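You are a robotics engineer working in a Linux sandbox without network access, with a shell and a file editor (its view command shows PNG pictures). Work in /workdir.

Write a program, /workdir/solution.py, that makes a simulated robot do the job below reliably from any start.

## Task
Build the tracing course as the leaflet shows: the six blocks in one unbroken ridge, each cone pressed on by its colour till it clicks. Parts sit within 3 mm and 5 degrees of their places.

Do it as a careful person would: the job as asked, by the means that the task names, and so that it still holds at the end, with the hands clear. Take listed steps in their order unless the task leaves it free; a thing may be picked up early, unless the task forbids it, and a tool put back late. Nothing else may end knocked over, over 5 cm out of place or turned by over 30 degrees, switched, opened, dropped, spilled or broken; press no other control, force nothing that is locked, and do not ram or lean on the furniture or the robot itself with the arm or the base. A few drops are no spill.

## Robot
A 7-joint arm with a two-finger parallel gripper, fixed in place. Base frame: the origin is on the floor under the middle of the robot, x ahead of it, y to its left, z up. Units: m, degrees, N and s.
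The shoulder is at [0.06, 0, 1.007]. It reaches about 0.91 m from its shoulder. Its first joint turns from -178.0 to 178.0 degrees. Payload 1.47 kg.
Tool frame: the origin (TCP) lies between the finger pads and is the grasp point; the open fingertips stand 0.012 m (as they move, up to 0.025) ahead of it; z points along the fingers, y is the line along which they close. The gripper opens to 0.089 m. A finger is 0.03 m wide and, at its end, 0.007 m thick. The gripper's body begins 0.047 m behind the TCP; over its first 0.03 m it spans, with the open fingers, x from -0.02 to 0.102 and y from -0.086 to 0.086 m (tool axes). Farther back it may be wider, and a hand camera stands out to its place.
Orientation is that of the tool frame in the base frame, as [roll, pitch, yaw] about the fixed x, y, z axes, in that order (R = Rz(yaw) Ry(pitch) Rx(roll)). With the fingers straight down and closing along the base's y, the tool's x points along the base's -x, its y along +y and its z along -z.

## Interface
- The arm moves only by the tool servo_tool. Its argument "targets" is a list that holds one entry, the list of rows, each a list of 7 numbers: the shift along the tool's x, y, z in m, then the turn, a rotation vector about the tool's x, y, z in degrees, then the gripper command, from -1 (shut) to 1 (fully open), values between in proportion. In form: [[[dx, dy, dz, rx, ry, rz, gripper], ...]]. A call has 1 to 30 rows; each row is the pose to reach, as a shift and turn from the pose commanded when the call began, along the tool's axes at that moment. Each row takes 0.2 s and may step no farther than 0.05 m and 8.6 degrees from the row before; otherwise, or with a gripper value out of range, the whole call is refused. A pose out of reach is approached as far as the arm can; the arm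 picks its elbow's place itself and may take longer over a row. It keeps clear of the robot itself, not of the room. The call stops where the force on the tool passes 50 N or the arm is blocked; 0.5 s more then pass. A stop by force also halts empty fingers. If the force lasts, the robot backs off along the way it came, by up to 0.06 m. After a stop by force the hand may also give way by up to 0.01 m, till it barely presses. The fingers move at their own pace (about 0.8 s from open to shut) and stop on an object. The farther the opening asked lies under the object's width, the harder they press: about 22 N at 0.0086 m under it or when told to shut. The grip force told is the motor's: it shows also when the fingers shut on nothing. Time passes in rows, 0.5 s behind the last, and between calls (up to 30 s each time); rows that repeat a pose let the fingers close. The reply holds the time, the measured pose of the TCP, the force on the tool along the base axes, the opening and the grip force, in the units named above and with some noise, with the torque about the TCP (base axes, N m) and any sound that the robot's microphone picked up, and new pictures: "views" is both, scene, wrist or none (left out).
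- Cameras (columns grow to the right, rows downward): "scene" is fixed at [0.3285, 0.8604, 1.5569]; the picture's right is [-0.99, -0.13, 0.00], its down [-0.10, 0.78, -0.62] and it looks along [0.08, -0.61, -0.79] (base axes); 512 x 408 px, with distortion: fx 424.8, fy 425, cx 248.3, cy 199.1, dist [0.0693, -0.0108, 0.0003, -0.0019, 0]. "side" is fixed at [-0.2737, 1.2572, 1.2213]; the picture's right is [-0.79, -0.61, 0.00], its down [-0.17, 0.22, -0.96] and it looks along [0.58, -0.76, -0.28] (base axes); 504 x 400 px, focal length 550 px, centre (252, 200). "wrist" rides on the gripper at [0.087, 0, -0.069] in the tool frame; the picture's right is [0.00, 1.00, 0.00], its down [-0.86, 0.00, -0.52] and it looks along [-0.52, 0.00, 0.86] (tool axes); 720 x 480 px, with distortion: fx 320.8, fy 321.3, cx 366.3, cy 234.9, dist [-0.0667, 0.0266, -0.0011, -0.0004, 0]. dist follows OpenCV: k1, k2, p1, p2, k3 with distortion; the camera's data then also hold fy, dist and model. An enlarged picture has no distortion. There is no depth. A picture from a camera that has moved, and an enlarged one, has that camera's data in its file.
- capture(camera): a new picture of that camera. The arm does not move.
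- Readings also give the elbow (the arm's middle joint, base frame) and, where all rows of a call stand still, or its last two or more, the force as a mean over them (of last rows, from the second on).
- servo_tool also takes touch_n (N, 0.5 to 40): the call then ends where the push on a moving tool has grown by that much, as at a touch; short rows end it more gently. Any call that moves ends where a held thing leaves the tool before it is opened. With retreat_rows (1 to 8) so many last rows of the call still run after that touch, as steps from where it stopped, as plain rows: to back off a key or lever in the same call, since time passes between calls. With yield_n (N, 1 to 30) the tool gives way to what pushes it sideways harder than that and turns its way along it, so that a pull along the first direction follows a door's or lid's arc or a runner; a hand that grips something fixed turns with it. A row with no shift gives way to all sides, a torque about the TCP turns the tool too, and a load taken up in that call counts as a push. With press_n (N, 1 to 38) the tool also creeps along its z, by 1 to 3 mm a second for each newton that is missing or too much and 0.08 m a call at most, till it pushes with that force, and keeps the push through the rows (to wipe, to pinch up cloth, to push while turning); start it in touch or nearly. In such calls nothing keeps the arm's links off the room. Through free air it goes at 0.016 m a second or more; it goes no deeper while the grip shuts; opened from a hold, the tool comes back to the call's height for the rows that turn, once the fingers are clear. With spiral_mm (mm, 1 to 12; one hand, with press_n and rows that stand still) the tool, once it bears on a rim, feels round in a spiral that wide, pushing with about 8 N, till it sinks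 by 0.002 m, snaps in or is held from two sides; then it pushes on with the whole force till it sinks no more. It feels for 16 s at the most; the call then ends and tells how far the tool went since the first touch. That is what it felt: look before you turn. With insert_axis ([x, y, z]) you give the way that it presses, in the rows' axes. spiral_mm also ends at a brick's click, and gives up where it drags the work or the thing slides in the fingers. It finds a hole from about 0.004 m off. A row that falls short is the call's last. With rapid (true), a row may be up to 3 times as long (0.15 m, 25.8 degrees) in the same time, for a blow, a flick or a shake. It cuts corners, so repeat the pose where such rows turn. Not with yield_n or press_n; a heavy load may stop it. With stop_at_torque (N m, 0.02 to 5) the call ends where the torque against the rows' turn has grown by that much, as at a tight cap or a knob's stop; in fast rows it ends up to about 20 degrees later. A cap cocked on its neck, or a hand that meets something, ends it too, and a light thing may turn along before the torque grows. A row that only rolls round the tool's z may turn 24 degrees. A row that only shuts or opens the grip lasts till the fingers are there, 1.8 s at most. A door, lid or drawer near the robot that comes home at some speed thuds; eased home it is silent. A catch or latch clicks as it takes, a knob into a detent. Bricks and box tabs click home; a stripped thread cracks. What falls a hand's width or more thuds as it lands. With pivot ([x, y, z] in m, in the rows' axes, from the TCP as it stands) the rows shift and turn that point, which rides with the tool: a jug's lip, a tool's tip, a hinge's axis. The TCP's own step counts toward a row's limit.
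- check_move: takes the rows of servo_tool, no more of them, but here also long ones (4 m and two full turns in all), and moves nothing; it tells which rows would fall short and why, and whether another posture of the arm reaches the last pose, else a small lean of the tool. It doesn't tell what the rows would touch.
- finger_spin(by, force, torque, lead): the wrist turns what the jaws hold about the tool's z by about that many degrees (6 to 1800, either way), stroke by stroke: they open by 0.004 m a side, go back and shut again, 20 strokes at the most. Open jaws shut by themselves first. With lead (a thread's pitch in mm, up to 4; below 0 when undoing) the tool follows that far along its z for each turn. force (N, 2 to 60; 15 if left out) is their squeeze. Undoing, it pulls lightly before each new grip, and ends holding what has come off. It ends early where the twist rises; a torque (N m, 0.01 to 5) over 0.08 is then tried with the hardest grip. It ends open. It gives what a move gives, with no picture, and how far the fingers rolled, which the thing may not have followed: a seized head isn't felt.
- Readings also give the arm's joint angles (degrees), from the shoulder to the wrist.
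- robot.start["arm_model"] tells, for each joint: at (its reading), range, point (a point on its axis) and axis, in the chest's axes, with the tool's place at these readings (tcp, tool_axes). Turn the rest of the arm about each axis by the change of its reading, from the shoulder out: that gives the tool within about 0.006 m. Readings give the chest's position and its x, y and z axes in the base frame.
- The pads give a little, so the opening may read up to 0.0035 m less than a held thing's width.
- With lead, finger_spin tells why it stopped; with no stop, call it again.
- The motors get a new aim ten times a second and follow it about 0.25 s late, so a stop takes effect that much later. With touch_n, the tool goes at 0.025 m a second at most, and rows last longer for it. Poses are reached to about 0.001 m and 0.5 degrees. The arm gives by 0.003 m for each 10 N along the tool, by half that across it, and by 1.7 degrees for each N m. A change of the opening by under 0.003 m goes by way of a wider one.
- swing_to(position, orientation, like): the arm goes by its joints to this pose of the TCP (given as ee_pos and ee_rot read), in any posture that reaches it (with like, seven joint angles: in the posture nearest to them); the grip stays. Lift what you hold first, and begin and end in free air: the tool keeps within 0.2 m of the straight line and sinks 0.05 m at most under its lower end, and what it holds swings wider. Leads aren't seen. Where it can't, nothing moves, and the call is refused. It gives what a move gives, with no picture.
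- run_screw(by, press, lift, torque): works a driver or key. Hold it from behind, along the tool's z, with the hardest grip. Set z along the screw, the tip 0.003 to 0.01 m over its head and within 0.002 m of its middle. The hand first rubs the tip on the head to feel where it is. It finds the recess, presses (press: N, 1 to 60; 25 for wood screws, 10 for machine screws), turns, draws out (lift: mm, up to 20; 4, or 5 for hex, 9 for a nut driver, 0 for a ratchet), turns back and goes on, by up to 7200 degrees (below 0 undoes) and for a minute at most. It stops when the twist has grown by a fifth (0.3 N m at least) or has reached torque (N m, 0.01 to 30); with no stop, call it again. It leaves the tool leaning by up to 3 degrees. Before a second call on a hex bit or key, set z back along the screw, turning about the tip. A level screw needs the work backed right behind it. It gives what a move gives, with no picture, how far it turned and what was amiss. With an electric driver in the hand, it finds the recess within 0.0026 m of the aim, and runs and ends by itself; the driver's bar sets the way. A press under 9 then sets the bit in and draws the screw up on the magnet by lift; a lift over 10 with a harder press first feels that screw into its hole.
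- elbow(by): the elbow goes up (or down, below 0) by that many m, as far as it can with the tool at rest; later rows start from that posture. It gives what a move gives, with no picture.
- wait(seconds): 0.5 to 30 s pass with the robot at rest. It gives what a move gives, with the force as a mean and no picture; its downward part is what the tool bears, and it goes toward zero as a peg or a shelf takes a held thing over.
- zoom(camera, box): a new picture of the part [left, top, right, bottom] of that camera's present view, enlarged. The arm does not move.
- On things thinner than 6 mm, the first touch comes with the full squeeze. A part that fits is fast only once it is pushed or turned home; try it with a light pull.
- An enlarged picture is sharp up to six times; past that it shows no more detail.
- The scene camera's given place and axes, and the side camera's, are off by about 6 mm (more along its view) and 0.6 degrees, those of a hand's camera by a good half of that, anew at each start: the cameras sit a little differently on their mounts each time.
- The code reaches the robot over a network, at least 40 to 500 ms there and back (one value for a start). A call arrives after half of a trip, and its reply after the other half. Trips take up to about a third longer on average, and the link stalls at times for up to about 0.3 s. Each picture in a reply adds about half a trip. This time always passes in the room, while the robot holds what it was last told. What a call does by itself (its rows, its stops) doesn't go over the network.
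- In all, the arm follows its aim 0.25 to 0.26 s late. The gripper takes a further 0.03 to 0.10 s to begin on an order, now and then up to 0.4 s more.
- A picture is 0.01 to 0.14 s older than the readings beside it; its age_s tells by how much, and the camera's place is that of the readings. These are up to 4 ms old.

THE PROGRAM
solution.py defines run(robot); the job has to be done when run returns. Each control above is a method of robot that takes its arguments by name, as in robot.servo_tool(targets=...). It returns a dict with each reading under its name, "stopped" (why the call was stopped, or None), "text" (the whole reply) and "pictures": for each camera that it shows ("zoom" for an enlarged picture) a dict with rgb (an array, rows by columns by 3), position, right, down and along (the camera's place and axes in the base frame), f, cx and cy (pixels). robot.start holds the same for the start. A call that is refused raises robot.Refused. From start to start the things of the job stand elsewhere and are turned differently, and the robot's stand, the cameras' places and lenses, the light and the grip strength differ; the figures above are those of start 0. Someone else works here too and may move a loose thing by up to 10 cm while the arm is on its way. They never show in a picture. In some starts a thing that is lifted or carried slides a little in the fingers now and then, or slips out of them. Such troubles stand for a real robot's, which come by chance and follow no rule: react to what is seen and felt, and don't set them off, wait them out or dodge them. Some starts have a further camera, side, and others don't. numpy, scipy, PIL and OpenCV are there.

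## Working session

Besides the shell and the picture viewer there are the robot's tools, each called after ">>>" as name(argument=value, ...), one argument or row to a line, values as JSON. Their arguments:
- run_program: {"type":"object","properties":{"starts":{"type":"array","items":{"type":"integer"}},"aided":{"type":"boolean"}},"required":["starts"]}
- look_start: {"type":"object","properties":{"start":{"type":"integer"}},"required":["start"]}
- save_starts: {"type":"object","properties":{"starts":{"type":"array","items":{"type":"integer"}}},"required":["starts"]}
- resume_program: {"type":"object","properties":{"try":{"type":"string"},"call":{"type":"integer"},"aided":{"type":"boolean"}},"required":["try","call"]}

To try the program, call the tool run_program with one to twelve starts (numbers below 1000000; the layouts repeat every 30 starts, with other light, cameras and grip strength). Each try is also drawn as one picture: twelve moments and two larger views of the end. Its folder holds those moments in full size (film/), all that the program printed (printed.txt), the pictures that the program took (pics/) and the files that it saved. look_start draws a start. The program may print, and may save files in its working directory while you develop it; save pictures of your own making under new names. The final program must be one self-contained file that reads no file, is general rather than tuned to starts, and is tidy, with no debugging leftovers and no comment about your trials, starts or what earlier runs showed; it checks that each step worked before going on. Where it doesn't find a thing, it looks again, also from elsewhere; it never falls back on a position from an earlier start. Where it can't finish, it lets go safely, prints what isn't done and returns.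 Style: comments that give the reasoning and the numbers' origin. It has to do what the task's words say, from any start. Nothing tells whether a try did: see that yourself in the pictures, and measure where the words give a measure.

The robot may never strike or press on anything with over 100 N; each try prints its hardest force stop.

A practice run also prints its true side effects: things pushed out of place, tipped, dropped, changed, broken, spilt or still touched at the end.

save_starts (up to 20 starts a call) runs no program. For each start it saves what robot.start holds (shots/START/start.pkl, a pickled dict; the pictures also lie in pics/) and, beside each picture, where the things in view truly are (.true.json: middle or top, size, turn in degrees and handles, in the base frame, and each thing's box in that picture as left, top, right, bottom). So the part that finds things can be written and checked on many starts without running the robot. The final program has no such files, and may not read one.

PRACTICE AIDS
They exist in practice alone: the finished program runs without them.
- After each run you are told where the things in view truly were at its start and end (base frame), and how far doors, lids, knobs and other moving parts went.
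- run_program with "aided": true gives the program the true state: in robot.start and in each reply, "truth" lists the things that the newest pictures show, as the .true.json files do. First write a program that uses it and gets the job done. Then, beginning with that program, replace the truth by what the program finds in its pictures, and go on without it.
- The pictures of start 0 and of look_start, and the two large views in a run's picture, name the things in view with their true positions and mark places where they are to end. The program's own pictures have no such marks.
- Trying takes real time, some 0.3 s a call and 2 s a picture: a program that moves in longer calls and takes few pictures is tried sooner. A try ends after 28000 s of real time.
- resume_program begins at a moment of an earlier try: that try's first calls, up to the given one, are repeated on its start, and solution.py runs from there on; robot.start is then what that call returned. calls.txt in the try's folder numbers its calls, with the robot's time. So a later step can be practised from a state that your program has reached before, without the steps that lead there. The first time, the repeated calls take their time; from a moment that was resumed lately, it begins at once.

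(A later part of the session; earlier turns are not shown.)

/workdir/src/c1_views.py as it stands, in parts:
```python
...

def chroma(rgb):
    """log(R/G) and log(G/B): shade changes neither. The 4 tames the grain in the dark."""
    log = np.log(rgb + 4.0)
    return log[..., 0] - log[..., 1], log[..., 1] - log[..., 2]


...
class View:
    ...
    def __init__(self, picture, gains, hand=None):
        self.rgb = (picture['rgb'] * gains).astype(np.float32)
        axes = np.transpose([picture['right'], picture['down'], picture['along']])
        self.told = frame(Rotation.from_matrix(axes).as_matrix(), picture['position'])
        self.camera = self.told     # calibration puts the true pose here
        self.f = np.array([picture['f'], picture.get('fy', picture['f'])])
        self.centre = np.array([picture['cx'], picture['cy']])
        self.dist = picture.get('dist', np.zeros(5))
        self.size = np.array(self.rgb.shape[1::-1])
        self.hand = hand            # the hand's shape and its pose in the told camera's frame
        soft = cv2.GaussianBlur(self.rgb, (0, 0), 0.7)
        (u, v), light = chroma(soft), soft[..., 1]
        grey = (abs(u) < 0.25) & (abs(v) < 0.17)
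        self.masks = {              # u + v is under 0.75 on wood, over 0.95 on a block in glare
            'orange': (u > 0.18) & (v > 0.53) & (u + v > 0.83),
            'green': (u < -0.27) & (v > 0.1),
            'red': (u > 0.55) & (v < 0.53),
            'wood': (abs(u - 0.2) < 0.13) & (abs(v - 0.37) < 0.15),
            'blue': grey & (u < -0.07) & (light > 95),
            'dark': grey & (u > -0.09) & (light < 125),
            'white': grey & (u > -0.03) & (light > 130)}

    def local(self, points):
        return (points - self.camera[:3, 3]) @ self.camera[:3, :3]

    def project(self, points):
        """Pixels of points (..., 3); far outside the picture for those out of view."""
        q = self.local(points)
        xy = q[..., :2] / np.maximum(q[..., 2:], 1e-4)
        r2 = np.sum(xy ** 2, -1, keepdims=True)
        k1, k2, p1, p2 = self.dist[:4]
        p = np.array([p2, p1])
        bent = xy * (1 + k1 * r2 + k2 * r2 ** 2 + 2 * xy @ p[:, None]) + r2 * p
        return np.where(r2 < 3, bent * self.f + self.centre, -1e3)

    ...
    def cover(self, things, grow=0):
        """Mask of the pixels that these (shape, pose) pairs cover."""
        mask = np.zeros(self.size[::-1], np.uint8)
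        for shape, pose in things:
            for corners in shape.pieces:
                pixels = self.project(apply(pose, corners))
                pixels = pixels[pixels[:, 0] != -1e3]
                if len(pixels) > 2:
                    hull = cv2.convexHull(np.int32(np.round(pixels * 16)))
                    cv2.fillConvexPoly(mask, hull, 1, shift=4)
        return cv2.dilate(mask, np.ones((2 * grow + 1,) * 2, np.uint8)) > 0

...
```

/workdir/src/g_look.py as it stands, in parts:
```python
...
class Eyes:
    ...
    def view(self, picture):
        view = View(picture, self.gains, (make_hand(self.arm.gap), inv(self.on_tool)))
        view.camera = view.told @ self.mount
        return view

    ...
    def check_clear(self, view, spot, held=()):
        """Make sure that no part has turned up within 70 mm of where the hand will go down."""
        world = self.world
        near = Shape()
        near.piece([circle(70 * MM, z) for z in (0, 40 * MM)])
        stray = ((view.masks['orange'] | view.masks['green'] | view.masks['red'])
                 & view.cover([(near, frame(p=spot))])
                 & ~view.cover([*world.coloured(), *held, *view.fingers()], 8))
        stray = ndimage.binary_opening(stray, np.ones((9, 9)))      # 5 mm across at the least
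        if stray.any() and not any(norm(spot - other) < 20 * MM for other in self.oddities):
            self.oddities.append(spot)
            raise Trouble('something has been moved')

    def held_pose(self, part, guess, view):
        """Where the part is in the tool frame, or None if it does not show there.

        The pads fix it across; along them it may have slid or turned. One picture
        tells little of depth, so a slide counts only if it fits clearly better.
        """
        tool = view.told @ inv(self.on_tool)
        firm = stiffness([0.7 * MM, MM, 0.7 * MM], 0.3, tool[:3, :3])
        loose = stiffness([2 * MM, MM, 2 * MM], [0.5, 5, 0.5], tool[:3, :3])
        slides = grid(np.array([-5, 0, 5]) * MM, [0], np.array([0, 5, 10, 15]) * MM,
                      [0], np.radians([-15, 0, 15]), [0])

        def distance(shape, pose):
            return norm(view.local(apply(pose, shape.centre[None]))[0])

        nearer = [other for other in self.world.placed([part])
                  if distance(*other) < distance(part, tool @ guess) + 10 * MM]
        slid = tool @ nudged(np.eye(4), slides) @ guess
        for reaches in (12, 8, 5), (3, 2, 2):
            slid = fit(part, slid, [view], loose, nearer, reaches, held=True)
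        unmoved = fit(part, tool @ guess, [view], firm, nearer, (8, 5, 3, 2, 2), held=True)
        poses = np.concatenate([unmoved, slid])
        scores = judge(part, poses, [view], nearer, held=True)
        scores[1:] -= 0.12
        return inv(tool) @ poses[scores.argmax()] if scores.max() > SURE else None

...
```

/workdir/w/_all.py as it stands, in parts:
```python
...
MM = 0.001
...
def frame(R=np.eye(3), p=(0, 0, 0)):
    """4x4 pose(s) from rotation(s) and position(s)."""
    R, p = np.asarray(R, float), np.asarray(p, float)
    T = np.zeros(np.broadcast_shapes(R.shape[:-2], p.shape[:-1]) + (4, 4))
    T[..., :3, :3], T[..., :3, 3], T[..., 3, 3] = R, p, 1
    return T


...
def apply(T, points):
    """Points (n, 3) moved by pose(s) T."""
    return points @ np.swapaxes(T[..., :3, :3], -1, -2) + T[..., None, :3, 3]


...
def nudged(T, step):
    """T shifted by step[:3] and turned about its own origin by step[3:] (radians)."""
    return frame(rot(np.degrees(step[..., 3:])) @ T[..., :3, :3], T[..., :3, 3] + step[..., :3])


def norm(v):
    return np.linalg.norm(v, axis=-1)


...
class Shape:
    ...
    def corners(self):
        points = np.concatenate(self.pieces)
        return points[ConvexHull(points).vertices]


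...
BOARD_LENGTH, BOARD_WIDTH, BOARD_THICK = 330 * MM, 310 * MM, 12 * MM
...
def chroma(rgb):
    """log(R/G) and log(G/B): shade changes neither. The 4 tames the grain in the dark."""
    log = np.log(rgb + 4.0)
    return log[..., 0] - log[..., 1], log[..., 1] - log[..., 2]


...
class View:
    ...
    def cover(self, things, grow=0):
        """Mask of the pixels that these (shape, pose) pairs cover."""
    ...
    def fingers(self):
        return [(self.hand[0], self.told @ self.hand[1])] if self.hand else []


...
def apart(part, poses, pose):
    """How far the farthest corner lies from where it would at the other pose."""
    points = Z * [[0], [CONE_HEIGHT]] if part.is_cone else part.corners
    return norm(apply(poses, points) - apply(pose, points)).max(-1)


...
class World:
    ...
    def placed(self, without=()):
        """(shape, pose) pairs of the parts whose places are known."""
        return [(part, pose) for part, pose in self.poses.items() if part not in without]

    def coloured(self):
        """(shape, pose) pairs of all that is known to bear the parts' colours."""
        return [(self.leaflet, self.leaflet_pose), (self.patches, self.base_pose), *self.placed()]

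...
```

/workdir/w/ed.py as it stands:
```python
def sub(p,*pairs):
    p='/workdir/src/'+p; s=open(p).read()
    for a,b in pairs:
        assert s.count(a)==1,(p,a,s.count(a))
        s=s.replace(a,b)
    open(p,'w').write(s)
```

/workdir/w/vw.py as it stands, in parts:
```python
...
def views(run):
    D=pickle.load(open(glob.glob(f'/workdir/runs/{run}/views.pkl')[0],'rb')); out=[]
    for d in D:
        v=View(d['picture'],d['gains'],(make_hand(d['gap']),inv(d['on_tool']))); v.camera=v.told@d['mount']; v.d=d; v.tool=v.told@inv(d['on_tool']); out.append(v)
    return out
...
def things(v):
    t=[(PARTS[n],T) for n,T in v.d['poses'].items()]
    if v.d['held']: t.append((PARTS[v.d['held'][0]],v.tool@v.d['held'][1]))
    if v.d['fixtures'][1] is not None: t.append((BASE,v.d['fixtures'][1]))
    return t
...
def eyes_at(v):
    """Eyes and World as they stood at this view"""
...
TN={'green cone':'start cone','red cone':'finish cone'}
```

```bash
cd /workdir && cat src/h_job.py w/dev_tail.py w/lg.sh w/vw.py w/t16.py w/t21.py; ls runs
```

```text
# ---------------------------------------------------------------- the job

APPROACH = 16 * MM      # a part pauses this high over the plate, to be measured against it
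MOST_STEPS, MOST_TROUBLES = 40, 14


class Builder:
    """Takes the parts to their seats, and checks each thing that it does."""

    def __init__(self, robot):
        self.arm = Arm(robot, self.hear)
        self.world = World(self.arm.shoulder)
        self.eyes = Eyes(robot, self.arm, self.world)
        self.step = None            # the step under way
        self.held = None            # its part's pose in the tool frame, while in the fingers
        self.steps = 0

    def hear(self, sound):
        """A cone snaps as it goes home and pops as it comes off: the one nearer the hand."""
        world = self.world
        if sound in ('snap', 'pop') and world.base_pose is not None:
            cone = min(world.parts[-2:], key=lambda part: norm((world.seat_of(part) - self.arm.pose)[:3, 3]))
            if sound == 'snap':
                world.clicked.add(cone)
            else:
                world.clicked.discard(cone)

    def carried(self):
        """The held part as a list of one (shape, pose) pair."""
        return [(self.step.part, self.arm.pose @ self.held)]

    def check_grip(self):
        """The pads give, so the opening may read up to 3.5 mm under the part's width."""
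        if not -4 * MM < self.arm.gap - self.step.width < 2 * MM:
            raise Trouble(f'the {self.step.part.name} is not held right')

    def descend(self, tool):
        """Go straight down to this tool pose, and stop at any touch on the way.

        A long move ends up to 3 mm off and a short one 1 mm, so the legs grow shorter.
        """
        arm = self.arm
        way = way_up(tool)
        for left in 38 * MM, 10 * MM, 0:
            height = arm.pose[2, 3] - tool[2, 3]
            if height > left + 3 * MM or not left:
                over = shifted(tool, way * height)
                arm.run([*line(arm.pose, over, 5 * MM), *line(over, shifted(tool, way * left), 5 * MM)],
                        touch_n=4)
                if arm.stopped and arm.pose[2, 3] > tool[2, 3] + 2.5 * MM:
                    raise Trouble('something is in the way')

    def pick(self):
        arm, step, world = self.arm, self.step, self.world
        arm.set_gap(step.width + OPENING)
        travel(arm, world, step.start @ step.grasp)
        view = self.eyes.look()
        step.start = world.poses[step.part] = self.eyes.confirm(step.part, step.start, view)
        self.eyes.check_clear(view, step.start[:3, 3])
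        try:
            self.descend(step.start @ step.grasp)
            arm.set_gap(0)
            self.check_grip()
        except Trouble:
            arm.failures.append(step.start @ step.grasp)
            raise
        # The pads centre the part across; along them, the arm's own miss stays.
        miss = (inv(arm.pose) @ step.start @ step.grasp)[:3, 3]
        self.held = shifted(inv(step.grasp), miss * [1, 0, 1])
        del world.poses[step.part]
        world.clicked.discard(step.part)

    def carry_over(self, pose):
        """Carry the part to over this pose, and look."""
        travel(self.arm, self.world, pose @ inv(self.held), apply(self.held, self.step.part.corners))
        self.check_grip()
        return self.eyes.look()

    def set_down(self, pose):
        """Lay the held part down at this pose, by feel for the last 5 mm."""
        arm, part = self.arm, self.step.part
        view = self.carry_over(pose)
        held = self.eyes.held_pose(part, self.held, view)
        self.held = self.held if held is None else held
        self.eyes.check_clear(view, pose[:3, 3], self.carried())
        tool = pose @ inv(self.held)
        self.descend(shifted(tool, 5 * MM * Z))
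        arm.move(shifted(tool, -6 * MM * Z), MM, touch_n=2)
        self.world.poses[part] = pose
        self.release()

    def release(self):
        self.held = None
        self.arm.set_gap(self.step.width + OPENING)
        self.arm.rise(raised(self.arm.pose, self.world.floor()))

    def measure(self, seat, view):
        """The seat's pose as the picture shows it, and the part's pose in the fingers.

        Both come from one picture, so the camera's own error drops out between them.
        """
        held = self.eyes.held_pose(self.step.part, self.held, view)
        if held is None:
            raise Trouble(f'the {self.step.part.name} does not show in the fingers')
        self.held = held
        return self.eyes.base_pose(view, self.step.part, self.arm.pose @ held) @ seat

    def seat(self):
        """Bring the held part to its seat and press it home."""
        arm, world, part = self.arm, self.world, self.step.part
        seat = inv(world.base_pose) @ self.step.end         # for a cone, with its spin
        view = self.carry_over(self.step.end)
        place = self.measure(seat, view)
        self.eyes.check_clear(view, place[:3, 3], self.carried())
        terrain = world.terrain()
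        terrain.lower(2 * MM)
        if hand_cost(terrain, place @ inv(self.held), self.step.width, True) == np.inf:
            raise Trouble(f'the {part.name} has slid too far in the fingers')
        # Neighbours stand 1 mm apart: come down 3 mm farther off, then close up.
        beside = [part.seat[0, 3] - other.seat[0, 3] for other in world.seated]
        approach = frame(p=[3 * MM * sum(np.sign(x) for x in beside if abs(x) < 40 * MM), 0, APPROACH])
        approach = part.seat @ approach @ inv(part.seat) @ seat
        self.descend(place @ inv(seat) @ approach @ inv(self.held))
        for _ in range(3):
            place = self.measure(seat, self.eyes.look())
            if self.insert(place):
                break
            arm.move(place @ inv(seat) @ approach @ inv(self.held), 4 * MM, touch_n=8)
        else:
            arm.failures.append(arm.pose)
            raise Trouble(f'the {part.name} does not go home')
        world.note(part, world.seat_of(part))
        self.release()
        self.inspect(part)

    def insert(self, place):
        """Lower the part onto its tenon or pin. Whether it went home."""
        arm, part = self.arm, self.step.part
        tool, up = place @ inv(self.held), place[:3, 2]
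        over = shifted(tool, (TENON_HEIGHT + 3 * MM) * up)
        arm.run([*line(arm.pose, over, 2 * MM), *line(over, shifted(tool, -3 * MM * up), MM)], touch_n=3)

        def height():
            return (arm.pose[:3, 3] - tool[:3, 3]) @ up

        def is_home(within):
            return part in self.world.clicked if part.is_cone else height() < within

        down = (-up @ arm.pose[:3, :3]).tolist()
        if height() > TENON_HEIGHT + 2.5 * MM:
            return False
        if height() > TENON_HEIGHT - 3 * MM:        # on the rim: feel round for the way in
            arm.stay(3, press_n=4, spiral_mm=3, insert_axis=down)
        if not is_home(2 * MM) and height() < TENON_HEIGHT - 3 * MM:
            arm.stay(8, press_n=12 if part.is_cone else 5, insert_axis=down)
            arm.stay(5, press_n=1, insert_axis=down)
        return is_home(4 * MM)      # heights are known to 2 mm

    def inspect(self, part):
        """See that the part just let go of sits in its seat."""
        view = self.eyes.look()
        place = self.eyes.base_pose(view, part, self.world.seat_of(part)) @ part.seat
        if apart(part, self.eyes.confirm(part, place, view), place) > 2.5 * MM:
            raise Trouble(f'the {part.name} does not sit right')

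    def recover(self):
        """After trouble, end with empty fingers over the bench."""
        arm = self.arm
        if self.held is not None and arm.gap > 10 * MM:
            try:
                self.set_down(self.step.start)      # where it came from there was room
            except Trouble:
                arm.move(shifted(arm.pose, Z * (self.world.bench - arm.pose[2, 3])), 3 * MM, touch_n=2)
        if self.step:
            self.release()
        self.step = None

    def build(self):
        """Go on from a fresh survey. True once a survey shows the course complete."""
        world = self.world
        self.eyes.survey()
        if not world.loose():
            return True
        while world.loose() and self.steps < MOST_STEPS:
            part = world.loose()[0]
            if part not in world.poses:
                raise Trouble(f'the {part.name} is not found')
            self.step = next_step(world, self.arm, part)
            self.steps += 1
            self.pick()
            if self.step.is_seat:
                self.seat()
            else:
                self.set_down(self.step.end)
        return False


def run(robot):
    builder = Builder(robot)
    for _ in range(MOST_TROUBLES):
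        try:
            if builder.build():
                print('The course is built.')
                return
        except Trouble as trouble:
            print(f'Looking again: {trouble}.')
            with suppress(Trouble):
                builder.recover()
    print('Not done:', ', '.join(part.name for part in builder.world.loose()) or 'the last check')


# ==== development logging (not part of the final file)
import pickle, time as _time
np.set_printoptions(precision=1, suppress=True, linewidth=200)
_LOG = []; _S = {'truth': {}, 't': 0.0}
_NAME = {'green cone': 'start cone', 'red cone': 'finish cone'}
def _p(*a): _LOG.append(f"{_S['t']:6.1f} " + ' '.join(str(x) for x in a)); open('log.txt', 'a').write(_LOG[-1] + '\n')
class _Robot:
    def __init__(s, r): s.r = r; s.start = r.start; s.Refused = r.Refused; s.n = 0
    def __getattr__(s, k):
        f = getattr(s.r, k)
        def g(**kw):
            p0 = _S['b'].arm.pose if 'b' in _S else None
            rep = f(**kw); s.n += 1; miss = ''
            if k == 'servo_tool' and not rep['stopped']:
                r = np.array(kw['targets'][0][-1]); T = p0 @ frame(rot(r[3:6]), r[:3])
                R = Rotation.from_euler('xyz', rep['ee_rot'], degrees=True).as_matrix()
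                miss = f"L {norm(r[:3]) * 1e3:.0f} {norm(r[3:6]):.0f} miss {(rep['ee_pos'] - T[:3, 3]) * 1e3} {norm(rotvec(R @ T[:3, :3].T)):.1f}"
            _S['t'] = rep.get('time_s', _S['t'])
            for t in rep.get('truth', []): _S['truth'][t['name']] = t
            if k in ('servo_tool', 'swing_to'):
                o = {a: b for a, b in kw.items() if a not in ('targets', 'position', 'orientation', 'like', 'insert_axis')}
                _p(f'#{s.n}', k[:5], len(kw.get('targets', [[]])[0]), o or '', np.array(rep['ee_pos']) * 1e3, 'F', np.array(rep.get('mean force', rep['contact_force'])), 'gap', rep['finger_gap'], 'q', np.round(rep['joint angles']).astype(int), miss, (rep['stopped'] or '')[:70], rep.get('heard', ''))
            if k == 'check_move' and 'would fall short' in rep: _p('check_move', rep['text'][:300].replace('\n', ' | '))
            return rep
        return g
def _err(part, pose):
    t = _S['truth'].get(_NAME.get(part.name, part.name))
    if not t: return ''
    c = apply(pose, (part.corners.max(0) + part.corners.min(0))[None] / 2)[0]
    return f"err {(c - t['centre']) * 1e3} tilt {angle(pose[:3, 2], Z):.0f}/{t['tilt']}"
def _wrap(cls, name, after):
    f = getattr(cls, name)
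    def g(*a, **k):
        r = f(*a, **k); after(r, *a); return r
    setattr(cls, name, g)
_judge = judge
def judge(part, poses, views, others, held=False):
    r = _judge(part, poses, views, others, held); _S['score'] = r.max()
    if len(views) == 1: _p('   judge', getattr(part, 'name', 'base'), len(poses), '%.2f' % r.max())
    return r
_VIEWS = []
def _keep(r, self, picture):
    _VIEWS.append(dict(picture=picture, gap=self.arm.gap, gains=self.gains, mount=self.mount, on_tool=self.on_tool, t=_S['t'], truth=dict(_S['truth']),
                       poses={p.name: T for p, T in self.world.poses.items()}, fixtures=(self.world.board_pose, self.world.base_pose, self.world.leaflet_pose),
                       held=None if _S['b'].held is None else (_S['b'].step.part.name, _S['b'].held)))
    _p('   view', len(_VIEWS) - 1)
_wrap(Eyes, 'view', _keep)
_wrap(Eyes, 'confirm', lambda r, s, part, pose, view: _p('   confirm', part.name, 'moved', (r[:3, 3] - pose[:3, 3]) * 1e3, rotvec(r[:3, :3] @ pose[:3, :3].T), _err(part, r)))
_wrap(Eyes, 'held_pose', lambda r, s, part, g, view: _p('   held', None if r is None else ((r[:3, 3] - g[:3, 3]) * 1e3, rotvec(r[:3, :3] @ g[:3, :3].T), _err(part, s.arm.pose @ r))))
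_wrap(Eyes, 'base_pose', lambda r, s, view, part, pose: _p('   base', (inv(s.world.base_pose) @ r)[:3, 3] * 1e3, rotvec((inv(s.world.base_pose) @ r)[:3, :3])))
_wrap(Eyes, 'survey', lambda r, s: [_p('   survey', p.name, p in s.world.seated, _err(p, s.world.poses[p]) if p in s.world.poses else 'MISSING') for p in s.world.parts])
_find = find_parts
def find_parts(world, views, leans):
    t = _time.process_time(); r = _find(world, views, leans)
    _p('   find', len(views), {p.name[:4]: (round(float(a), 2), round(float(b), 2)) for p, (_, a, b) in r.items()}, 'cpu %.0f' % (_time.process_time() - t)); return r
_next = next_step
def next_step(world, arm, part):
    s = _next(world, arm, part); tl = lambda T: int(round(angle(T[:3, 2], -Z) * (1 if T[2, 0] > 0 else -1)))
    _p('STEP', s.part.name, 'seat' if s.is_seat else 'park', tl(s.start @ s.grasp), tl(s.end @ s.grasp), round(s.width * 1e3)); return s
def _ins(r, s, place):
    e = inv(place) @ s.arm.pose @ s.held
    _p('   insert', r, 'rel', e[:3, 3] * 1e3, rotvec(e[:3, :3])); _S.setdefault('ins', []).append(np.round(np.r_[(inv(s.world.base_pose)[:3, :3] @ place[:3, :3] @ e[:3, 3])] * 1e3, 1).tolist())
_wrap(Builder, 'insert', _ins)
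_init = Builder.__init__
def _i(s, r): _init(s, r); _S['b'] = s
Builder.__init__ = _i
_ti = Trouble.__init__
def _t(s, *a): _ti(s, *a); _p('TROUBLE', *a)
Trouble.__init__ = _t
_run = run
MOST_TROUBLES = 4
def run(robot):
    try: _run(_Robot(robot))
    finally:
        pickle.dump(_VIEWS, open('views.pkl', 'wb'))
        print('t', _S['t'], 'cpu %.0f' % _time.process_time(), 'steps', _S['b'].steps)
#!/bin/bash
# lg.sh run [from to] : compact log
f=/workdir/runs/$1/log.txt
if [ -z "$2" ]; then grep "STEP\|TROUBLE\|insert\|snap\|pop\|thud\|find [0-9]* {'\|MISSING\|check_move" $f | sed -e 's/ q \[[^]]*\]//' -e 's/; the commanded pose[a-z ]*one//' -e 's/; the commanded pose.*is  */ /' -e 's/F \[[^]]*\] gap [0-9.]*//' -e 's/  */ /g' | cut -c1-200
else awk -v a=$2 -v b=$3 '$1>=a && $1<=b' $f | sed -e 's/ q \[[^]]*\]//' -e 's/the force on the tool changed by as much as was ask[ed]*/touch/' -e 's/; the commanded pose.*is  */ /' -e 's/  */ /g' -e 's/array//g' | cut -c1-180; fi
from lib import *
def views(run):
    D=pickle.load(open(glob.glob(f'/workdir/runs/{run}/views.pkl')[0],'rb')); out=[]
    for d in D:
        v=View(d['picture'],d['gains'],(make_hand(d['gap']),inv(d['on_tool']))); v.camera=v.told@d['mount']; v.d=d; v.tool=v.told@inv(d['on_tool']); out.append(v)
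    return out
PARTS={p.name:p for p in make_parts()}; BASE=make_base()
def things(v):
    t=[(PARTS[n],T) for n,T in v.d['poses'].items()]
    if v.d['held']: t.append((PARTS[v.d['held'][0]],v.tool@v.d['held'][1]))
    if v.d['fixtures'][1] is not None: t.append((BASE,v.d['fixtures'][1]))
    return t
if __name__=='__main__':
    V=views(sys.argv[1]); ims=[]
    mode=sys.argv[2]
    for i in map(int,sys.argv[3:]):
        if mode=='full': ims.append(draw(V[i],things(V[i])))
        else: ims.append(draw(V[i],things(V[i]),3,(290,190,440,350)))
    montage(ims,2 if mode=='full' else 3,'m.png')
def edgeimg(v,shape,pose,others=(),held=False,scale=1.5,lines=False):
    """edges coloured: green good, yellow unclear, red off"""
    import lib
    got={}
    orig=v.project
    cov=np.float32(v.cover(others,1))
    calls=[]
    v.project=lambda p:(calls.append(p),orig(p))[1]
    which,off,clear,J,_=measure(v,shape,pose[None],4,cov,held,lines)
    del v.project
    P=calls[-1][:,0]-[1e-4,0,0]; px=v.project(P); miss=off/np.maximum(1,norm(J[:,:3])*MM)
    s=clear*(1-np.minimum(miss**2,4))-(1-clear)
    im=cv2.resize(np.uint8(np.clip(v.rgb/255,0,1)**.7*255),None,fx=scale,fy=scale,interpolation=cv2.INTER_CUBIC)
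    for p,c,m in zip((px+.5)*scale-.5,clear,miss):
        col=(255,255,0) if c<.5 else (0,255,0) if abs(m)<.7 else (255,0,0) if m>0 else (0,0,255)
        cv2.circle(im,(int(round(p[0])),int(round(p[1]))),2,col,-1)
    return im
def eyes_at(v):
    """Eyes and World as they stood at this view"""
    w=World(np.array([.06,0,1.007])); w.board_pose,w.base_pose,w.leaflet_pose=v.d['fixtures']
    if w.board_pose is not None: w.bench=w.board_pose[2,3]-BOARD_THICK
    for p in w.parts:
        if p.name in v.d['poses']:
            w.poses[p]=v.d['poses'][p.name]
            if np.allclose(w.poses[p],w.seat_of(p)): w.seated.add(p); w.clicked.add(p)
    e=Eyes.__new__(Eyes); e.world=w; e.on_tool=v.d['on_tool']; e.mount=v.d['mount']; e.gains=v.d['gains']; e.oddities=[]
    e.pictures_of=lambda *a: []
    return e,w,{p.name:p for p in w.parts}
def surveys(V):
    g={}
    for i,v in enumerate(V):
        if v.d['gap']<.005: g.setdefault(v.d['t'],[]).append(v)
    return [x for x in g.values() if len(x)>=4]
TN={'green cone':'start cone','red cone':'finish cone'}
from vw import *
V=views(sys.argv[1]); last=None
class E: pass
for i,v in enumerate(V):
    if not v.d['held']: last=None; continue
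    n,g=v.d['held']; c=PARTS[n]
    if last is None: last=g
    e=E(); e.on_tool=v.d["on_tool"]; e.world=E(); e.world.placed=lambda w: things(v)[:-2]; t0=time.time(); h=Eyes.held_pose(e,c,last,v)
    if h is None: print(i,n,None); continue
    t=v.d['truth'][{'green cone':'start cone','red cone':'finish cone'}.get(n,n)]
    cen=apply(v.tool@h,(c.corners.max(0)+c.corners.min(0))[None]/2)[0]; g=last
    print(i,n,f"{judge(c,(v.tool@h)[None],[v],[],True)[0]:.2f} d {((h-g)[:3,3]*1e3).round(1)} {rotvec(h[:3,:3]@g[:3,:3].T).round(1)} err {((cen-t['centre'])*1e3).round(1)} {time.time()-t0:.1f}s"); last=h
from vw import *
ims=[]
for run,i,n in ('017_start4',37,'step block'),('017_start1',29,'wave block'):
    v=views(run)[i]; e,w,P=eyes_at(v); spot=w.poses[P[n]][:3,3]
    near=Shape(); near.piece([circle(70*MM,z) for z in (0,40*MM)])
    stray=((v.masks['orange']|v.masks['green']|v.masks['red'])&v.cover([(near,frame(p=spot))])&~v.cover([*w.coloured(),*v.fingers()],8))
    s2=ndimage.binary_opening(stray,np.ones((9,9))); im=v.rgb.copy(); im[stray]=(0,0,255); im[s2]=(255,0,255); ims+=[im]
    u,vv=chroma(v.rgb); print(u[s2].mean(),vv[s2].mean(),v.rgb[s2].mean(0),s2.sum())
v=views('017_start1')[36]; e,w,P=eyes_at(v); c=P['wave block']; g=v.d['held'][1]
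h=e.held_pose(c,g,v)
P2=fit(c,v.tool@g,[v],stiffness([.7*MM,MM,.7*MM],[.3,.3,.3],v.tool[:3,:3]),[],(8,5,3,2,2),held=True)
print(judge(c,np.array([P2[0],v.tool@h]),[v],[],True))
ims.append(np.hstack([edgeimg(v,c,T,held=True,scale=2,lines=True)[440:920,560:920] for T in (P2[0],v.tool@h)]))
ims.append(v.rgb)
montage(ims,2,'m.png')
for run,n,ts in ('017_start4','ramp block',(209.9,247.1)),('017_start16','wave block',(530.1,566.3)):
    for t in ts: print(run,t,[v.d['truth'][n]['centre'] for v in views(run) if abs(v.d['t']-t)<.1][-1])
003_start0
004_start0
005_start12
006_start12
007_start12
008_start4
009_start4
010_start0
010_start11
011_start1
011_start11
011_start2
011_start3
011_start4
011_start5
012_start10
012_start12
012_start13
012_start14
012_start15
012_start16
012_start17
012_start18
012_start6
012_start7
012_start8
012_start9
013_start19
013_start20
013_start21
013_start22
013_start23
013_start24
013_start25
013_start26
013_start27
013_start28
013_start29
014_start12
015_start0
015_start12
016_start0
016_start12
016_start2
016_start7
017_start1
017_start11
017_start16
017_start22
017_start23
017_start24
017_start25
017_start4
```

```bash
cd /workdir/w && cat lib.py | head -40; cat > t22.py <<'E'
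from vw import *
# chroma of block pixels vs. board-side pixels
for run in '017_start4','017_start1','017_start22','016_start7','017_start16':
    V=views(run); B=[];S=[]
    for v in V:
        if v.d['gap']<.005 or v.d['fixtures'][0] is None: continue
        e,w,P=eyes_at(v); soft=cv2.GaussianBlur(v.rgb,(0,0),.7); u,vv=chroma(soft)
        blocks=v.cover([(p,T) for p,T in w.placed() if not p.is_cone]); blocks=ndimage.binary_erosion(blocks,iterations=4)&v.masks['orange']&~v.cover(v.fingers(),8)
        held=things(v)
        other=v.masks['orange']&~v.cover([*w.coloured(),*held,*v.fingers()],14)&v.cover([(w.board,w.board_pose)],3)
        other=ndimage.binary_opening(other,np.ones((5,5)))
        B.append((u+vv)[blocks]); S.append((u+vv)[other])
    B=np.concatenate(B);S=np.concatenate(S)
    print(run,'block',np.percentile(B,[1,5,25,50]).round(2),'other',len(S),np.percentile(S,[50,90,99]).round(2) if len(S) else '')
E
export OMP_NUM_THREADS=1 OPENBLAS_NUM_THREADS=1; python3 t22.py; ./lg.sh 017_start4 | head -40; grep -n "" /workdir/runs/017_start4/calls.txt | sed -n 36,62p | cut -c1-150
```

```text
import glob, pickle, json, time, sys, os
_src=''.join(open(f).read() for f in sorted(glob.glob('/workdir/src/*.py')))
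open('/workdir/w/_all.py','w').write(_src)
exec(compile(_src,'/workdir/w/_all.py','exec'))
np.set_printoptions(precision=4,suppress=True,linewidth=180)
def montage(ims,cols,name):
    h=max(i.shape[0] for i in ims); w=max(i.shape[1] for i in ims)
    rows=-(-len(ims)//cols); M=np.zeros((rows*h,cols*w,3),np.uint8)
    for k,i in enumerate(ims): M[k//cols*h:k//cols*h+i.shape[0],k%cols*w:k%cols*w+i.shape[1]]=np.clip(i,0,255)
    cv2.imwrite(name,M[...,::-1])
COL=dict(orange=(255,140,0),green=(0,200,0),red=(255,0,0),wood=(120,90,40),blue=(80,140,255),dark=(90,0,120),white=(255,255,255))
def labelimg(masks):
    im=0
    for k,m in masks.items(): im=im+np.float32(m)[...,None]*np.array(COL[k])
    return np.clip(im,0,255).astype(np.uint8)
def load(i):
    f=[x for x in sorted(glob.glob(f'/workdir/runs/01[0-3]_start{i}/D.pkl'))][-1]
    D=pickle.load(open(f,'rb')); T={}
    for d in D:
        for t in d['truth']: T[t['name']]=t
    gains=white_balance(D[3]['pictures']['wrist']['rgb'])
    views=[]
    for d in D[1:]:
        v=View(d['pictures']['wrist'],gains); v.hand=(make_hand(0.0),inv(v.told)@d['tool']); views.append(v)
    return D,T,views
def draw(view,things,scale=1,box=None,base=None):
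    im=np.clip(view.rgb if base is None else base,0,255).astype(np.uint8)
    x0,y0=0,0
    if box is not None:
        x0,y0,x1,y1=[int(b) for b in box]
        im=cv2.copyMakeBorder(im,400,400,400,400,0)[y0+400:y1+400,x0+400:x1+400]
    im=cv2.resize(im,None,fx=scale,fy=scale,interpolation=cv2.INTER_CUBIC)
    for shape,pose in things:
        E=np.concatenate([shape.edges,shape.stripes]); w,e,eyes=edges_facing(view,E,pose[None]); P=E[e,0]
        P=P[~hidden(shape,P,eyes,-0.0004)]
        for p in (view.project(apply(pose,P))-[x0,y0]+0.5)*scale-0.5:
            cv2.circle(im,(int(round(p[0])),int(round(p[1]))),0 if scale<3 else 1,(255,0,255) if not isinstance(shape,Part) else (0,0,255),-1)
    return im
def yaw(T): return float(np.degrees(np.arctan2(T[1,0],T[0,0])))
def wrap(a,p=360): return (a+p/2)%p-p/2
017_start4 block [1.04 1.27 1.57 1.78] other 2492 [0.89 0.98 1.14]
017_start1 block [0.98 1.15 1.56 1.82] other 0 
017_start22 block [1.   1.21 1.57 1.83] other 350 [0.89 0.93 0.96]
016_start7 block [1.   1.19 1.57 1.77] other 918 [0.87 0.95 1.02]
017_start16 block [0.95 1.1  1.44 1.69] other 0 
 26.6 find 5 {'ramp': (0.62, 0.69), 'arch': (1.57, 0.67), 'step': (0.82, 0.62), 'holl': (0.84, 0.86), 'peak': (1.56, 0.66), 'wave': (1.44, 0.4), 'gree': (0.79, 1.41), 'red ': (0.82, 1.35)} cpu 23
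 71.8 find 8 {'holl': (0.86, 0.63)} cpu 7
 71.8 STEP ramp block park -20 70 34
 104.7 TROUBLE the arm cannot swing there (it found no way there; nothing moved)
 153.1 find 5 {'ramp': (0.48, 0.77), 'arch': (1.62, 0.66), 'step': (0.79, 0.66), 'holl': (0.88, 0.8), 'peak': (1.57, 0.71), 'wave': (1.47, 0.43), 'gree': (0.77, 1.41), 'red ': (0.83, 1.83)} cpu 20
 194.6 find 8 {'holl': (0.8, 0.6)} cpu 7
 194.6 STEP ramp block park -20 70 34
 218.9 TROUBLE the ramp block is not held right
 247.1 find 5 {'ramp': (0.86, 0.73), 'arch': (1.54, 0.61), 'step': (0.86, 0.73), 'holl': (0.77, 0.82), 'peak': (1.6, 0.59), 'wave': (1.49, 0.27), 'gree': (0.77, 1.34), 'red ': (0.85, 1.44)} cpu 22
 294.5 find 8 {'holl': (0.85, 0.6)} cpu 7
 294.5 STEP ramp block park 0 0 34
 336.5 STEP ramp block seat 70 -20 34
 364.8 insert True rel [-0.8 -0.5 -0.3] [ 0. 0.1 -0.1]
 367.6 STEP arch block seat 0 0 22
 394.9 insert True rel [0.8 0.2 1. ] [-0.2 -0.1 0.3]
 397.8 STEP step block park -40 50 34
 412.8 TROUBLE something has been moved
 437.4 find 5 {'step': (0.87, 0.71), 'holl': (0.86, 0.91), 'peak': (1.58, 1.43), 'wave': (1.48, 1.17), 'gree': (0.76, 1.41), 'red ': (0.82, 1.82)} cpu 13
 475.7 find 8 {'holl': (0.85, 0.66)} cpu 7
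 475.7 STEP step block park -40 50 34
 507.0 TROUBLE stopped in row 12: the held thing left the tool
36:36 95.3 s servo_tool
37:37 96.8 s servo_tool
38:38 97.3 s check_move
39:39 103.3 s servo_tool
40:40 104.7 s servo_tool
41:41 105.5 s check_move
42:42 112.1 s servo_tool
43:43 112.2 s capture
44:44 113.9 s servo_tool
45:45 115.5 s servo_tool
46:46 117.8 s servo_tool
47:47 119.0 s servo_tool
48:48 120.8 s servo_tool
49:49 122.2 s servo_tool
50:50 123.3 s check_move
51:51 128.5 s servo_tool
52:52 132.9 s servo_tool
53:53 133.0 s capture
54:54 133.7 s check_move
55:55 137.1 s servo_tool
56:56 137.2 s capture
57:57 137.8 s check_move
58:58 140.7 s servo_tool
59:59 143.9 s swing_to
60:60 144.0 s check_move
61:61 146.0 s servo_tool
62:62 146.1 s capture
```

```bash
cd /workdir/w && python3 - <<'E'
from ed import sub
sub('c1_views.py',("""            'white': grey & (u > -0.03) & (light > 130)}
""","""            'white': grey & (u > -0.03) & (light > 130)}
        # Surely a part: the board's brown side in shade reaches a u + v of 1.
        self.vivid = (self.masks['orange'] & (u + v > 1.1)) | self.masks['green'] | self.masks['red']
"""),
("""                pixels = self.project(apply(pose, corners))
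                pixels = pixels[pixels[:, 0] != -1e3]
""","""                points = apply(pose, corners)
                pixels = self.project(points)
                if (pixels == FAR_OUT).any():       # cut off at the rim of the view
                    pixels = self.project(np.linspace(points, points[:, None], 12).reshape(-1, 3))
                    pixels = pixels[pixels[:, 0] != FAR_OUT]
"""),
("return np.where(r2 < 3, bent * self.f + self.centre, -1e3)","return np.where(r2 < 3, bent * self.f + self.centre, FAR_OUT)"),
("""def chroma(rgb):""","""FAR_OUT = -1000.0       # the pixel of a point that is well out of view


def chroma(rgb):"""),
('''"""Pixels of points (..., 3); far outside the picture for those out of view."""''','''"""Pixels of points (..., 3). The lens model holds to 60 degrees off the axis."""'''))
sub('g_look.py',("""        stray = ((view.masks['orange'] | view.masks['green'] | view.masks['red'])
                 & view.cover([(near, frame(p=spot))])
""","""        stray = (view.vivid & view.cover([(near, frame(p=spot))])
"""),
("""        scores[1:] -= 0.12
""","""        scores[1:] -= np.maximum(0.12, apart(part, slid, unmoved[0]) / (40 * MM))
"""),
("""tells little of depth, so a slide counts only if it fits clearly better.
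""","""tells little of depth, so a slide counts only if it fits clearly better, and
        the more so the longer it is.
"""))
E
cat > t23.py <<'E'
from vw import *
# check_clear at every non-survey view, round the spot under the tool; held_pose with real and synthetic slides
rng=np.random.default_rng(0)
for run in sys.argv[1:]:
    V=views(run); al=[]; errs=[]; last=None
    for i,v in enumerate(V):
        if v.d['gap']<.005 or v.d['fixtures'][0] is None: last=None; continue
        e,w,P=eyes_at(v); held=[(P[v.d['held'][0]],v.tool@v.d['held'][1])] if v.d['held'] else []
        spot=np.r_[v.tool[:2,3],w.bench+BOARD_THICK]
        try: e.check_clear(v,spot,held)
        except Trouble: al.append(i)
        if not held: last=None; continue
        c=held[0][0]; g=v.d['held'][1]; t=v.d['truth'][TN.get(c.name,c.name)]
        def err(h):
            if h is None: return np.nan
            return norm(apply(v.tool@h,(c.corners.max(0)+c.corners.min(0))[None]/2)[0]-t['centre'])*1e3
        h=e.held_pose(c,g,v)
        if h is None: errs.append((i,c.name[:4],None)); continue
        s=np.r_[rng.uniform(-3,3)*MM,0,-rng.uniform(0,9)*MM,0,np.radians(rng.uniform(-12,12)),0]
        h2=e.held_pose(c,nudged(np.eye(4),s)@h,v)
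        d1=apart(c,h[None],g)[0]*1e3; d2=np.nan if h2 is None else apart(c,h2[None],h)[0]*1e3
        if d1>2 or not d2<2: errs.append((i,c.name[:4],round(d1,1),'err',round(err(h),1),'synth',(s*[1e3,1,1e3,1,57,1])[[0,2,4]].round().tolist(),round(d2,1)))
    print(run,'alarms',al); [print('   ',x) for x in errs]
E
export OMP_NUM_THREADS=1 OPENBLAS_NUM_THREADS=1; (python3 t23.py 017_start4 017_start1 017_start11 017_start16 016_start0 016_start2 > o1 2>&1 & python3 t23.py 017_start22 017_start23 017_start24 017_start25 016_start7 016_start12 > o2 2>&1; wait); cat o1 o2; grep -v "view\|judge" /workdir/runs/017_start4/log.txt | awk '$1>=20 && $1<=113' | sed -e 's/ F \[[^]]*\] gap [0-9.]*//' -e 's/  */ /g' -e 's/ L .*//' | cut -c1-150
```

```text
017_start4 alarms []
    (9, 'ramp', np.float64(7.1), 'err', np.float64(0.7), 'synth', [1.0, -2.0, -11.0], np.float64(0.5))
    (28, 'ramp', np.float64(1.3), 'err', np.float64(1.1), 'synth', [-3.0, -7.0, 10.0], np.float64(2.4))
    (30, 'ramp', np.float64(2.2), 'err', np.float64(1.1), 'synth', [1.0, -7.0, 1.0], np.float64(0.7))
    (31, 'ramp', np.float64(0.4), 'err', np.float64(1.3), 'synth', [3.0, -7.0, -12.0], np.float64(3.8))
    (35, 'arch', np.float64(0.3), 'err', np.float64(1.1), 'synth', [-2.0, -8.0, 1.0], np.float64(2.5))
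017_start1 alarms [37]
    (19, 'step', np.float64(0.2), 'err', np.float64(1.8), 'synth', [-1.0, -5.0, -4.0], np.float64(8.0))
    (26, 'peak', np.float64(1.7), 'err', np.float64(1.2), 'synth', [-2.0, -7.0, 7.0], np.float64(3.4))
    (27, 'peak', np.float64(0.8), 'err', np.float64(1.2), 'synth', [-2.0, -8.0, -11.0], np.float64(8.8))
    (37, 'wave', np.float64(0.8), 'err', np.float64(7.5), 'synth', [2.0, -2.0, -11.0], np.float64(2.5))
    (44, 'wave', np.float64(1.7), 'err', np.float64(0.8), 'synth', [-1.0, -2.0, -10.0], np.float64(23.4))
    (45, 'wave', np.float64(1.7), 'err', np.float64(1.1), 'synth', [0.0, -3.0, 4.0], np.float64(2.1))
    (52, 'red ', np.float64(0.9), 'err', np.float64(1.9), 'synth', [-0.0, -9.0, -0.0], np.float64(3.9))
017_start11 alarms []
    (14, 'arch', np.float64(0.4), 'err', np.float64(1.0), 'synth', [3.0, -1.0, 5.0], np.float64(3.1))
    (17, 'step', np.float64(2.2), 'err', np.float64(1.2), 'synth', [3.0, -9.0, -12.0], np.float64(0.3))
    (21, 'holl', np.float64(2.2), 'err', np.float64(1.1), 'synth', [-2.0, -9.0, 9.0], np.float64(0.5))
    (29, 'peak', np.float64(2.1), 'err', np.float64(1.2), 'synth', [-3.0, -7.0, 3.0], np.float64(1.3))
    (30, 'peak', np.float64(0.4), 'err', np.float64(1.6), 'synth', [-3.0, -6.0, -12.0], np.float64(9.2))
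    (34, 'wave', np.float64(1.3), 'err', np.float64(1.3), 'synth', [-3.0, -8.0, -10.0], np.float64(10.6))
    (37, 'gree', np.float64(2.0), 'err', np.float64(1.2), 'synth', [-1.0, -4.0, 11.0], np.float64(2.7))
    (38, 'gree', np.float64(0.8), 'err', np.float64(1.1), 'synth', [0.0, -2.0, -6.0], np.float64(4.0))
    (41, 'red ', np.float64(1.3), 'err', np.float64(2.3), 'synth', [2.0, -2.0, -9.0], np.float64(2.2))
017_start16 alarms []
    (17, 'ramp', np.float64(0.8), 'err', np.float64(1.4), 'synth', [2.0, -5.0, -5.0], np.float64(2.8))
    (19, 'ramp', np.float64(2.5), 'err', np.float64(3.0), 'synth', [-1.0, -7.0, 3.0], np.float64(0.4))
    (27, 'step', np.float64(2.1), 'err', np.float64(0.8), 'synth', [2.0, -4.0, 8.0], np.float64(0.4))
    (29, 'step', np.float64(2.5), 'err', np.float64(0.9), 'synth', [-3.0, -3.0, -10.0], np.float64(1.1))
    (35, 'holl', np.float64(2.8), 'err', np.float64(1.7), 'synth', [-3.0, -3.0, -2.0], np.float64(1.1))
    (37, 'holl', np.float64(2.4), 'err', np.float64(1.5), 'synth', [-0.0, -9.0, 7.0], np.float64(0.2))
    (43, 'peak', np.float64(2.3), 'err', np.float64(1.6), 'synth', [3.0, -3.0, -8.0], np.float64(0.5))
    (44, 'peak', np.float64(0.3), 'err', np.float64(1.9), 'synth', [2.0, -7.0, 4.0], np.float64(10.9))
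    (57, 'gree', np.float64(1.6), 'err', np.float64(0.6), 'synth', [1.0, -6.0, -8.0], np.float64(5.0))
016_start0 alarms [58]
    (6, 'ramp', np.float64(3.9), 'err', np.float64(2.6), 'synth', [0.0, -0.0, 7.0], np.float64(0.1))
    (11, 'arch', np.float64(0.3), 'err', np.float64(1.2), 'synth', [0.0, -5.0, 11.0], np.float64(3.2))
    (16, 'step', np.float64(2.8), 'err', np.float64(2.1), 'synth', [-2.0, -3.0, -10.0], np.float64(15.3))
    (24, 'peak', np.float64(0.7), 'err', np.float64(1.1), 'synth', [-3.0, -1.0, 9.0], np.float64(7.9))
    (28, 'wave', np.float64(0.2), 'err', np.float64(1.8), 'synth', [1.0, -3.0, 5.0], np.float64(2.8))
    (29, 'wave', np.float64(0.4), 'err', np.float64(1.6), 'synth', [-0.0, -5.0, 7.0], np.float64(3.8))
016_start2 alarms []
    (20, 'arch', np.float64(3.0), 'err', np.float64(2.1), 'synth', [1.0, -7.0, 7.0], np.float64(0.4))
    (22, 'arch', np.float64(5.6), 'err', np.float64(1.0), 'synth', [-1.0, -7.0, -7.0], np.float64(0.3))
    (23, 'arch', np.float64(4.5), 'err', np.float64(1.4), 'synth', [-1.0, -4.0, 1.0], np.float64(0.0))
    (26, 'step', np.float64(2.5), 'err', np.float64(1.6), 'synth', [-2.0, -4.0, -12.0], np.float64(0.3))
    (34, 'step', np.float64(8.1), 'err', np.float64(1.9), 'synth', [1.0, -7.0, 12.0], np.float64(0.0))
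    (42, 'peak', np.float64(2.0), 'err', np.float64(1.3), 'synth', [1.0, -3.0, 6.0], np.float64(1.5))
    (47, 'wave', np.float64(0.7), 'err', np.float64(1.1), 'synth', [-0.0, -5.0, -9.0], np.float64(18.4))
    (50, 'gree', np.float64(1.7), 'err', np.float64(1.4), 'synth', [3.0, -6.0, 8.0], np.float64(3.9))
    (51, 'gree', np.float64(0.6), 'err', np.float64(1.9), 'synth', [2.0, -5.0, -11.0], np.float64(9.1))
017_start22 alarms []
    (9, 'ramp', np.float64(2.8), 'err', np.float64(2.0), 'synth', [1.0, -2.0, -11.0], np.float64(0.3))
    (17, 'step', np.float64(2.2), 'err', np.float64(1.6), 'synth', [2.0, -0.0, 5.0], np.float64(0.0))
    (34, 'peak', np.float64(4.3), 'err', np.float64(1.6), 'synth', [1.0, -3.0, 12.0], np.float64(0.3))
    (46, 'red ', np.float64(1.5), 'err', np.float64(1.0), 'synth', [1.0, -3.0, -3.0], np.float64(3.6))
017_start23 alarms []
    (6, 'ramp', np.float64(2.3), 'err', np.float64(2.6), 'synth', [-2.0, -7.0, 7.0], np.float64(2.1))
    (17, 'step', np.float64(0.4), 'err', np.float64(1.2), 'synth', [-2.0, -8.0, -3.0], np.float64(11.2))
    (20, 'holl', np.float64(6.9), 'err', np.float64(3.9), 'synth', [-2.0, -6.0, 10.0], np.float64(6.0))
    (27, 'peak', np.float64(0.3), 'err', np.float64(1.2), 'synth', [-0.0, -5.0, 7.0], np.float64(2.3))
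    (30, 'wave', np.float64(2.1), 'err', np.float64(1.1), 'synth', [-1.0, -7.0, 5.0], np.float64(0.8))
017_start24 alarms []
    (9, 'ramp', np.float64(2.2), 'err', np.float64(2.7), 'synth', [2.0, -8.0, -6.0], np.float64(0.9))
    (18, 'step', np.float64(0.5), 'err', np.float64(2.0), 'synth', [-3.0, -8.0, -10.0], np.float64(8.6))
    (21, 'holl', np.float64(3.9), 'err', np.float64(1.0), 'synth', [-1.0, -4.0, 11.0], np.float64(5.8))
    (23, 'holl', np.float64(2.3), 'err', np.float64(1.4), 'synth', [0.0, -2.0, -6.0], np.float64(0.8))
    (25, 'holl', np.float64(2.4), 'err', np.float64(2.6), 'synth', [2.0, -2.0, -9.0], np.float64(0.5))
    (29, 'peak', np.float64(1.3), 'err', np.float64(1.3), 'synth', [2.0, -5.0, -5.0], np.float64(7.5))
    (33, 'wave', np.float64(1.0), 'err', np.float64(1.8), 'synth', [3.0, -3.0, 1.0], np.float64(3.0))
    (34, 'wave', np.float64(2.7), 'err', np.float64(1.3), 'synth', [1.0, -8.0, -8.0], np.float64(0.9))
    (37, 'gree', np.float64(1.8), 'err', np.float64(0.9), 'synth', [-1.0, -8.0, -11.0], np.float64(5.4))
017_start25 alarms []
    (6, 'ramp', np.float64(3.4), 'err', np.float64(2.1), 'synth', [3.0, -1.0, 9.0], np.float64(0.8))
    (14, 'step', np.float64(2.8), 'err', np.float64(1.8), 'synth', [2.0, -5.0, -4.0], np.float64(0.9))
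    (22, 'peak', np.float64(1.2), 'err', np.float64(1.3), 'synth', [2.0, -2.0, -9.0], np.float64(8.7))
    (26, 'wave', np.float64(2.1), 'err', np.float64(0.7), 'synth', [-1.0, -8.0, 1.0], np.float64(0.7))
    (28, 'wave', np.float64(2.5), 'err', np.float64(1.6), 'synth', [0.0, -2.0, 1.0], np.float64(0.8))
    (34, 'gree', np.float64(8.2), 'err', np.float64(3.8), 'synth', [3.0, -5.0, -4.0], np.float64(1.1))
    (36, 'gree', np.float64(1.7), 'err', np.float64(1.3), 'synth', [-2.0, -6.0, -7.0], np.float64(2.7))
    (38, 'gree', np.float64(1.9), 'err', np.float64(2.3), 'synth', [0.0, -5.0, 11.0], np.float64(5.1))
    (39, 'gree', np.float64(2.6), 'err', np.float64(1.4), 'synth', [-3.0, -4.0, 6.0], np.float64(1.4))
    (48, 'red ', np.float64(2.1), 'err', np.float64(2.2), 'synth', [-2.0, -3.0, -10.0], np.float64(1.8))
    (49, 'red ', np.float64(1.5), 'err', np.float64(1.3), 'synth', [1.0, -1.0, -3.0], np.float64(2.1))
016_start7 alarms []
    (12, 'ramp', np.float64(2.3), 'err', np.float64(2.0), 'synth', [2.0, -4.0, 10.0], np.float64(0.5))
    (16, 'arch', np.float64(1.0), 'err', np.float64(1.6), 'synth', [-3.0, -1.0, 9.0], np.float64(5.8))
    (21, 'step', np.float64(0.4), 'err', np.float64(1.3), 'synth', [-0.0, -5.0, 7.0], np.float64(7.3))
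    (29, 'peak', np.float64(0.2), 'err', np.float64(1.3), 'synth', [-0.0, -7.0, 2.0], np.float64(6.9))
016_start12 alarms []
    (17, 'step', np.float64(2.4), 'err', np.float64(3.4), 'synth', [2.0, -4.0, 11.0], np.float64(2.8))
    (22, 'holl', np.float64(23.2), 'err', np.float64(3.0), 'synth', [1.0, -3.0, 6.0], np.float64(3.5))
    (23, 'holl', np.float64(2.6), 'err', np.float64(1.6), 'synth', [0.0, -1.0, -3.0], np.float64(2.1))
    (27, 'peak', np.float64(0.1), 'err', np.float64(2.0), 'synth', [-0.0, -5.0, -9.0], np.float64(8.6))
 22.5 #14 servo 8 [ 338.1 -458.3 1058.5] q [-37 10 -24 91 2 78 34]
 26.6 #17 servo 13 [ 232.6 -328.7 1056.4] q [-40 -21 -17 122 -8 80 130]
 26.6 find 5 {'ramp': (0.62, 0.69), 'arch': (1.57, 0.67), 'step': (0.82, 0.62), 'holl': (0.84, 0.86), 'peak': (1.56, 0.66), 'wave': (1.44, 0.4), 'gree
 60.5 #20 servo 23 [ 217.7 -446.2 924.8] q [-32 5 -38 120 2 57 -55]
 62.7 #21 servo 8 [ 195.3 -470.8 874.6] q [ -41 13 -34 120 10 51 -114]
 67.2 #24 servo 16 [ 179.9 -516.8 876.5] q [-33 24 -48 111 22 53 -16]
 71.8 #27 servo 16 [ 142.7 -483.6 875.7] q [-13 31 -74 118 35 58 82]
 71.8 find 8 {'holl': (0.86, 0.63)} cpu 7
 71.8 survey ramp block False err [ 0.3 -0.8 0.3] tilt 90/90
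 71.8 survey arch block False err [ 0.2 0.1 -0.5] tilt 0/0
 71.8 survey step block False err [-0.8 0.7 0.7] tilt 90/90
 71.8 survey hollow block False err [ 0.4 -0.2 0.2] tilt 23/23
 71.8 survey peak block False err [-0.6 -0.1 0.3] tilt 0/0
 71.8 survey wave block False err [ 0.4 -0.5 -0. ] tilt 0/0
 71.8 survey green cone False err [ 0.2 0.5 -0.3] tilt 0/0
 71.8 survey red cone False err [-0.6 -0.4 -0.2] tilt 0/0
 71.8 STEP ramp block park -20 70 34
 84.2 #29 servo 2 [ 142.6 -483.8 875.8] q [-13 31 -74 118 35 58 82]
 86.7 #31 servo 7 [ 148.5 -311.9 869.7] q [ 36 37 -124 154 57 66 56]
 86.7 confirm ramp block moved [-0.3 0.9 0.9] [-0.3 -1.2 0.3] err [-0. -0.1 0.9] tilt 91/90
 90.4 #33 servo 14 {'touch_n': 4} [ 147.7 -311.9 812.4] q [ 31 26 -113 156 63 52 50]
 92.6 #34 servo 8 {'touch_n': 4} [ 148.5 -312.2 783.7] q [ 23 17 -103 157 64 42 48]
 94.1 #35 servo 4 {'touch_n': 4} [ 147.7 -311. 772.9] q [ 18 12 -98 157 64 37 47]
 95.3 #36 servo 2 [ 147.4 -311.3 773.3] q [ 18 12 -98 157 64 37 47]
 96.8 #37 servo 3 [ 146.3 -311. 806.3] q [ 29 25 -111 157 64 50 49]
 103.3 #39 servo 27 [ 417. -198.2 1124.6] q [ 65 20 -115 96 26 103 -8]
 104.7 #40 servo 4 [ 418. -177.9 1140.3] q [ 76 32 -125 101 26 98 -24]
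 104.7 TROUBLE the arm cannot swing there (it found no way there; nothing moved)
 112.1 #42 servo 30 [ 150.7 -311.5 803.4] q [ 25 28 -107 156 67 53 47]
 112.1 held (array([1.8, 0.2, 5.4]), array([ 0.2, -3. , -0.3]), 'err [ 0.7 0.1 -0.6] tilt 94/94')
```

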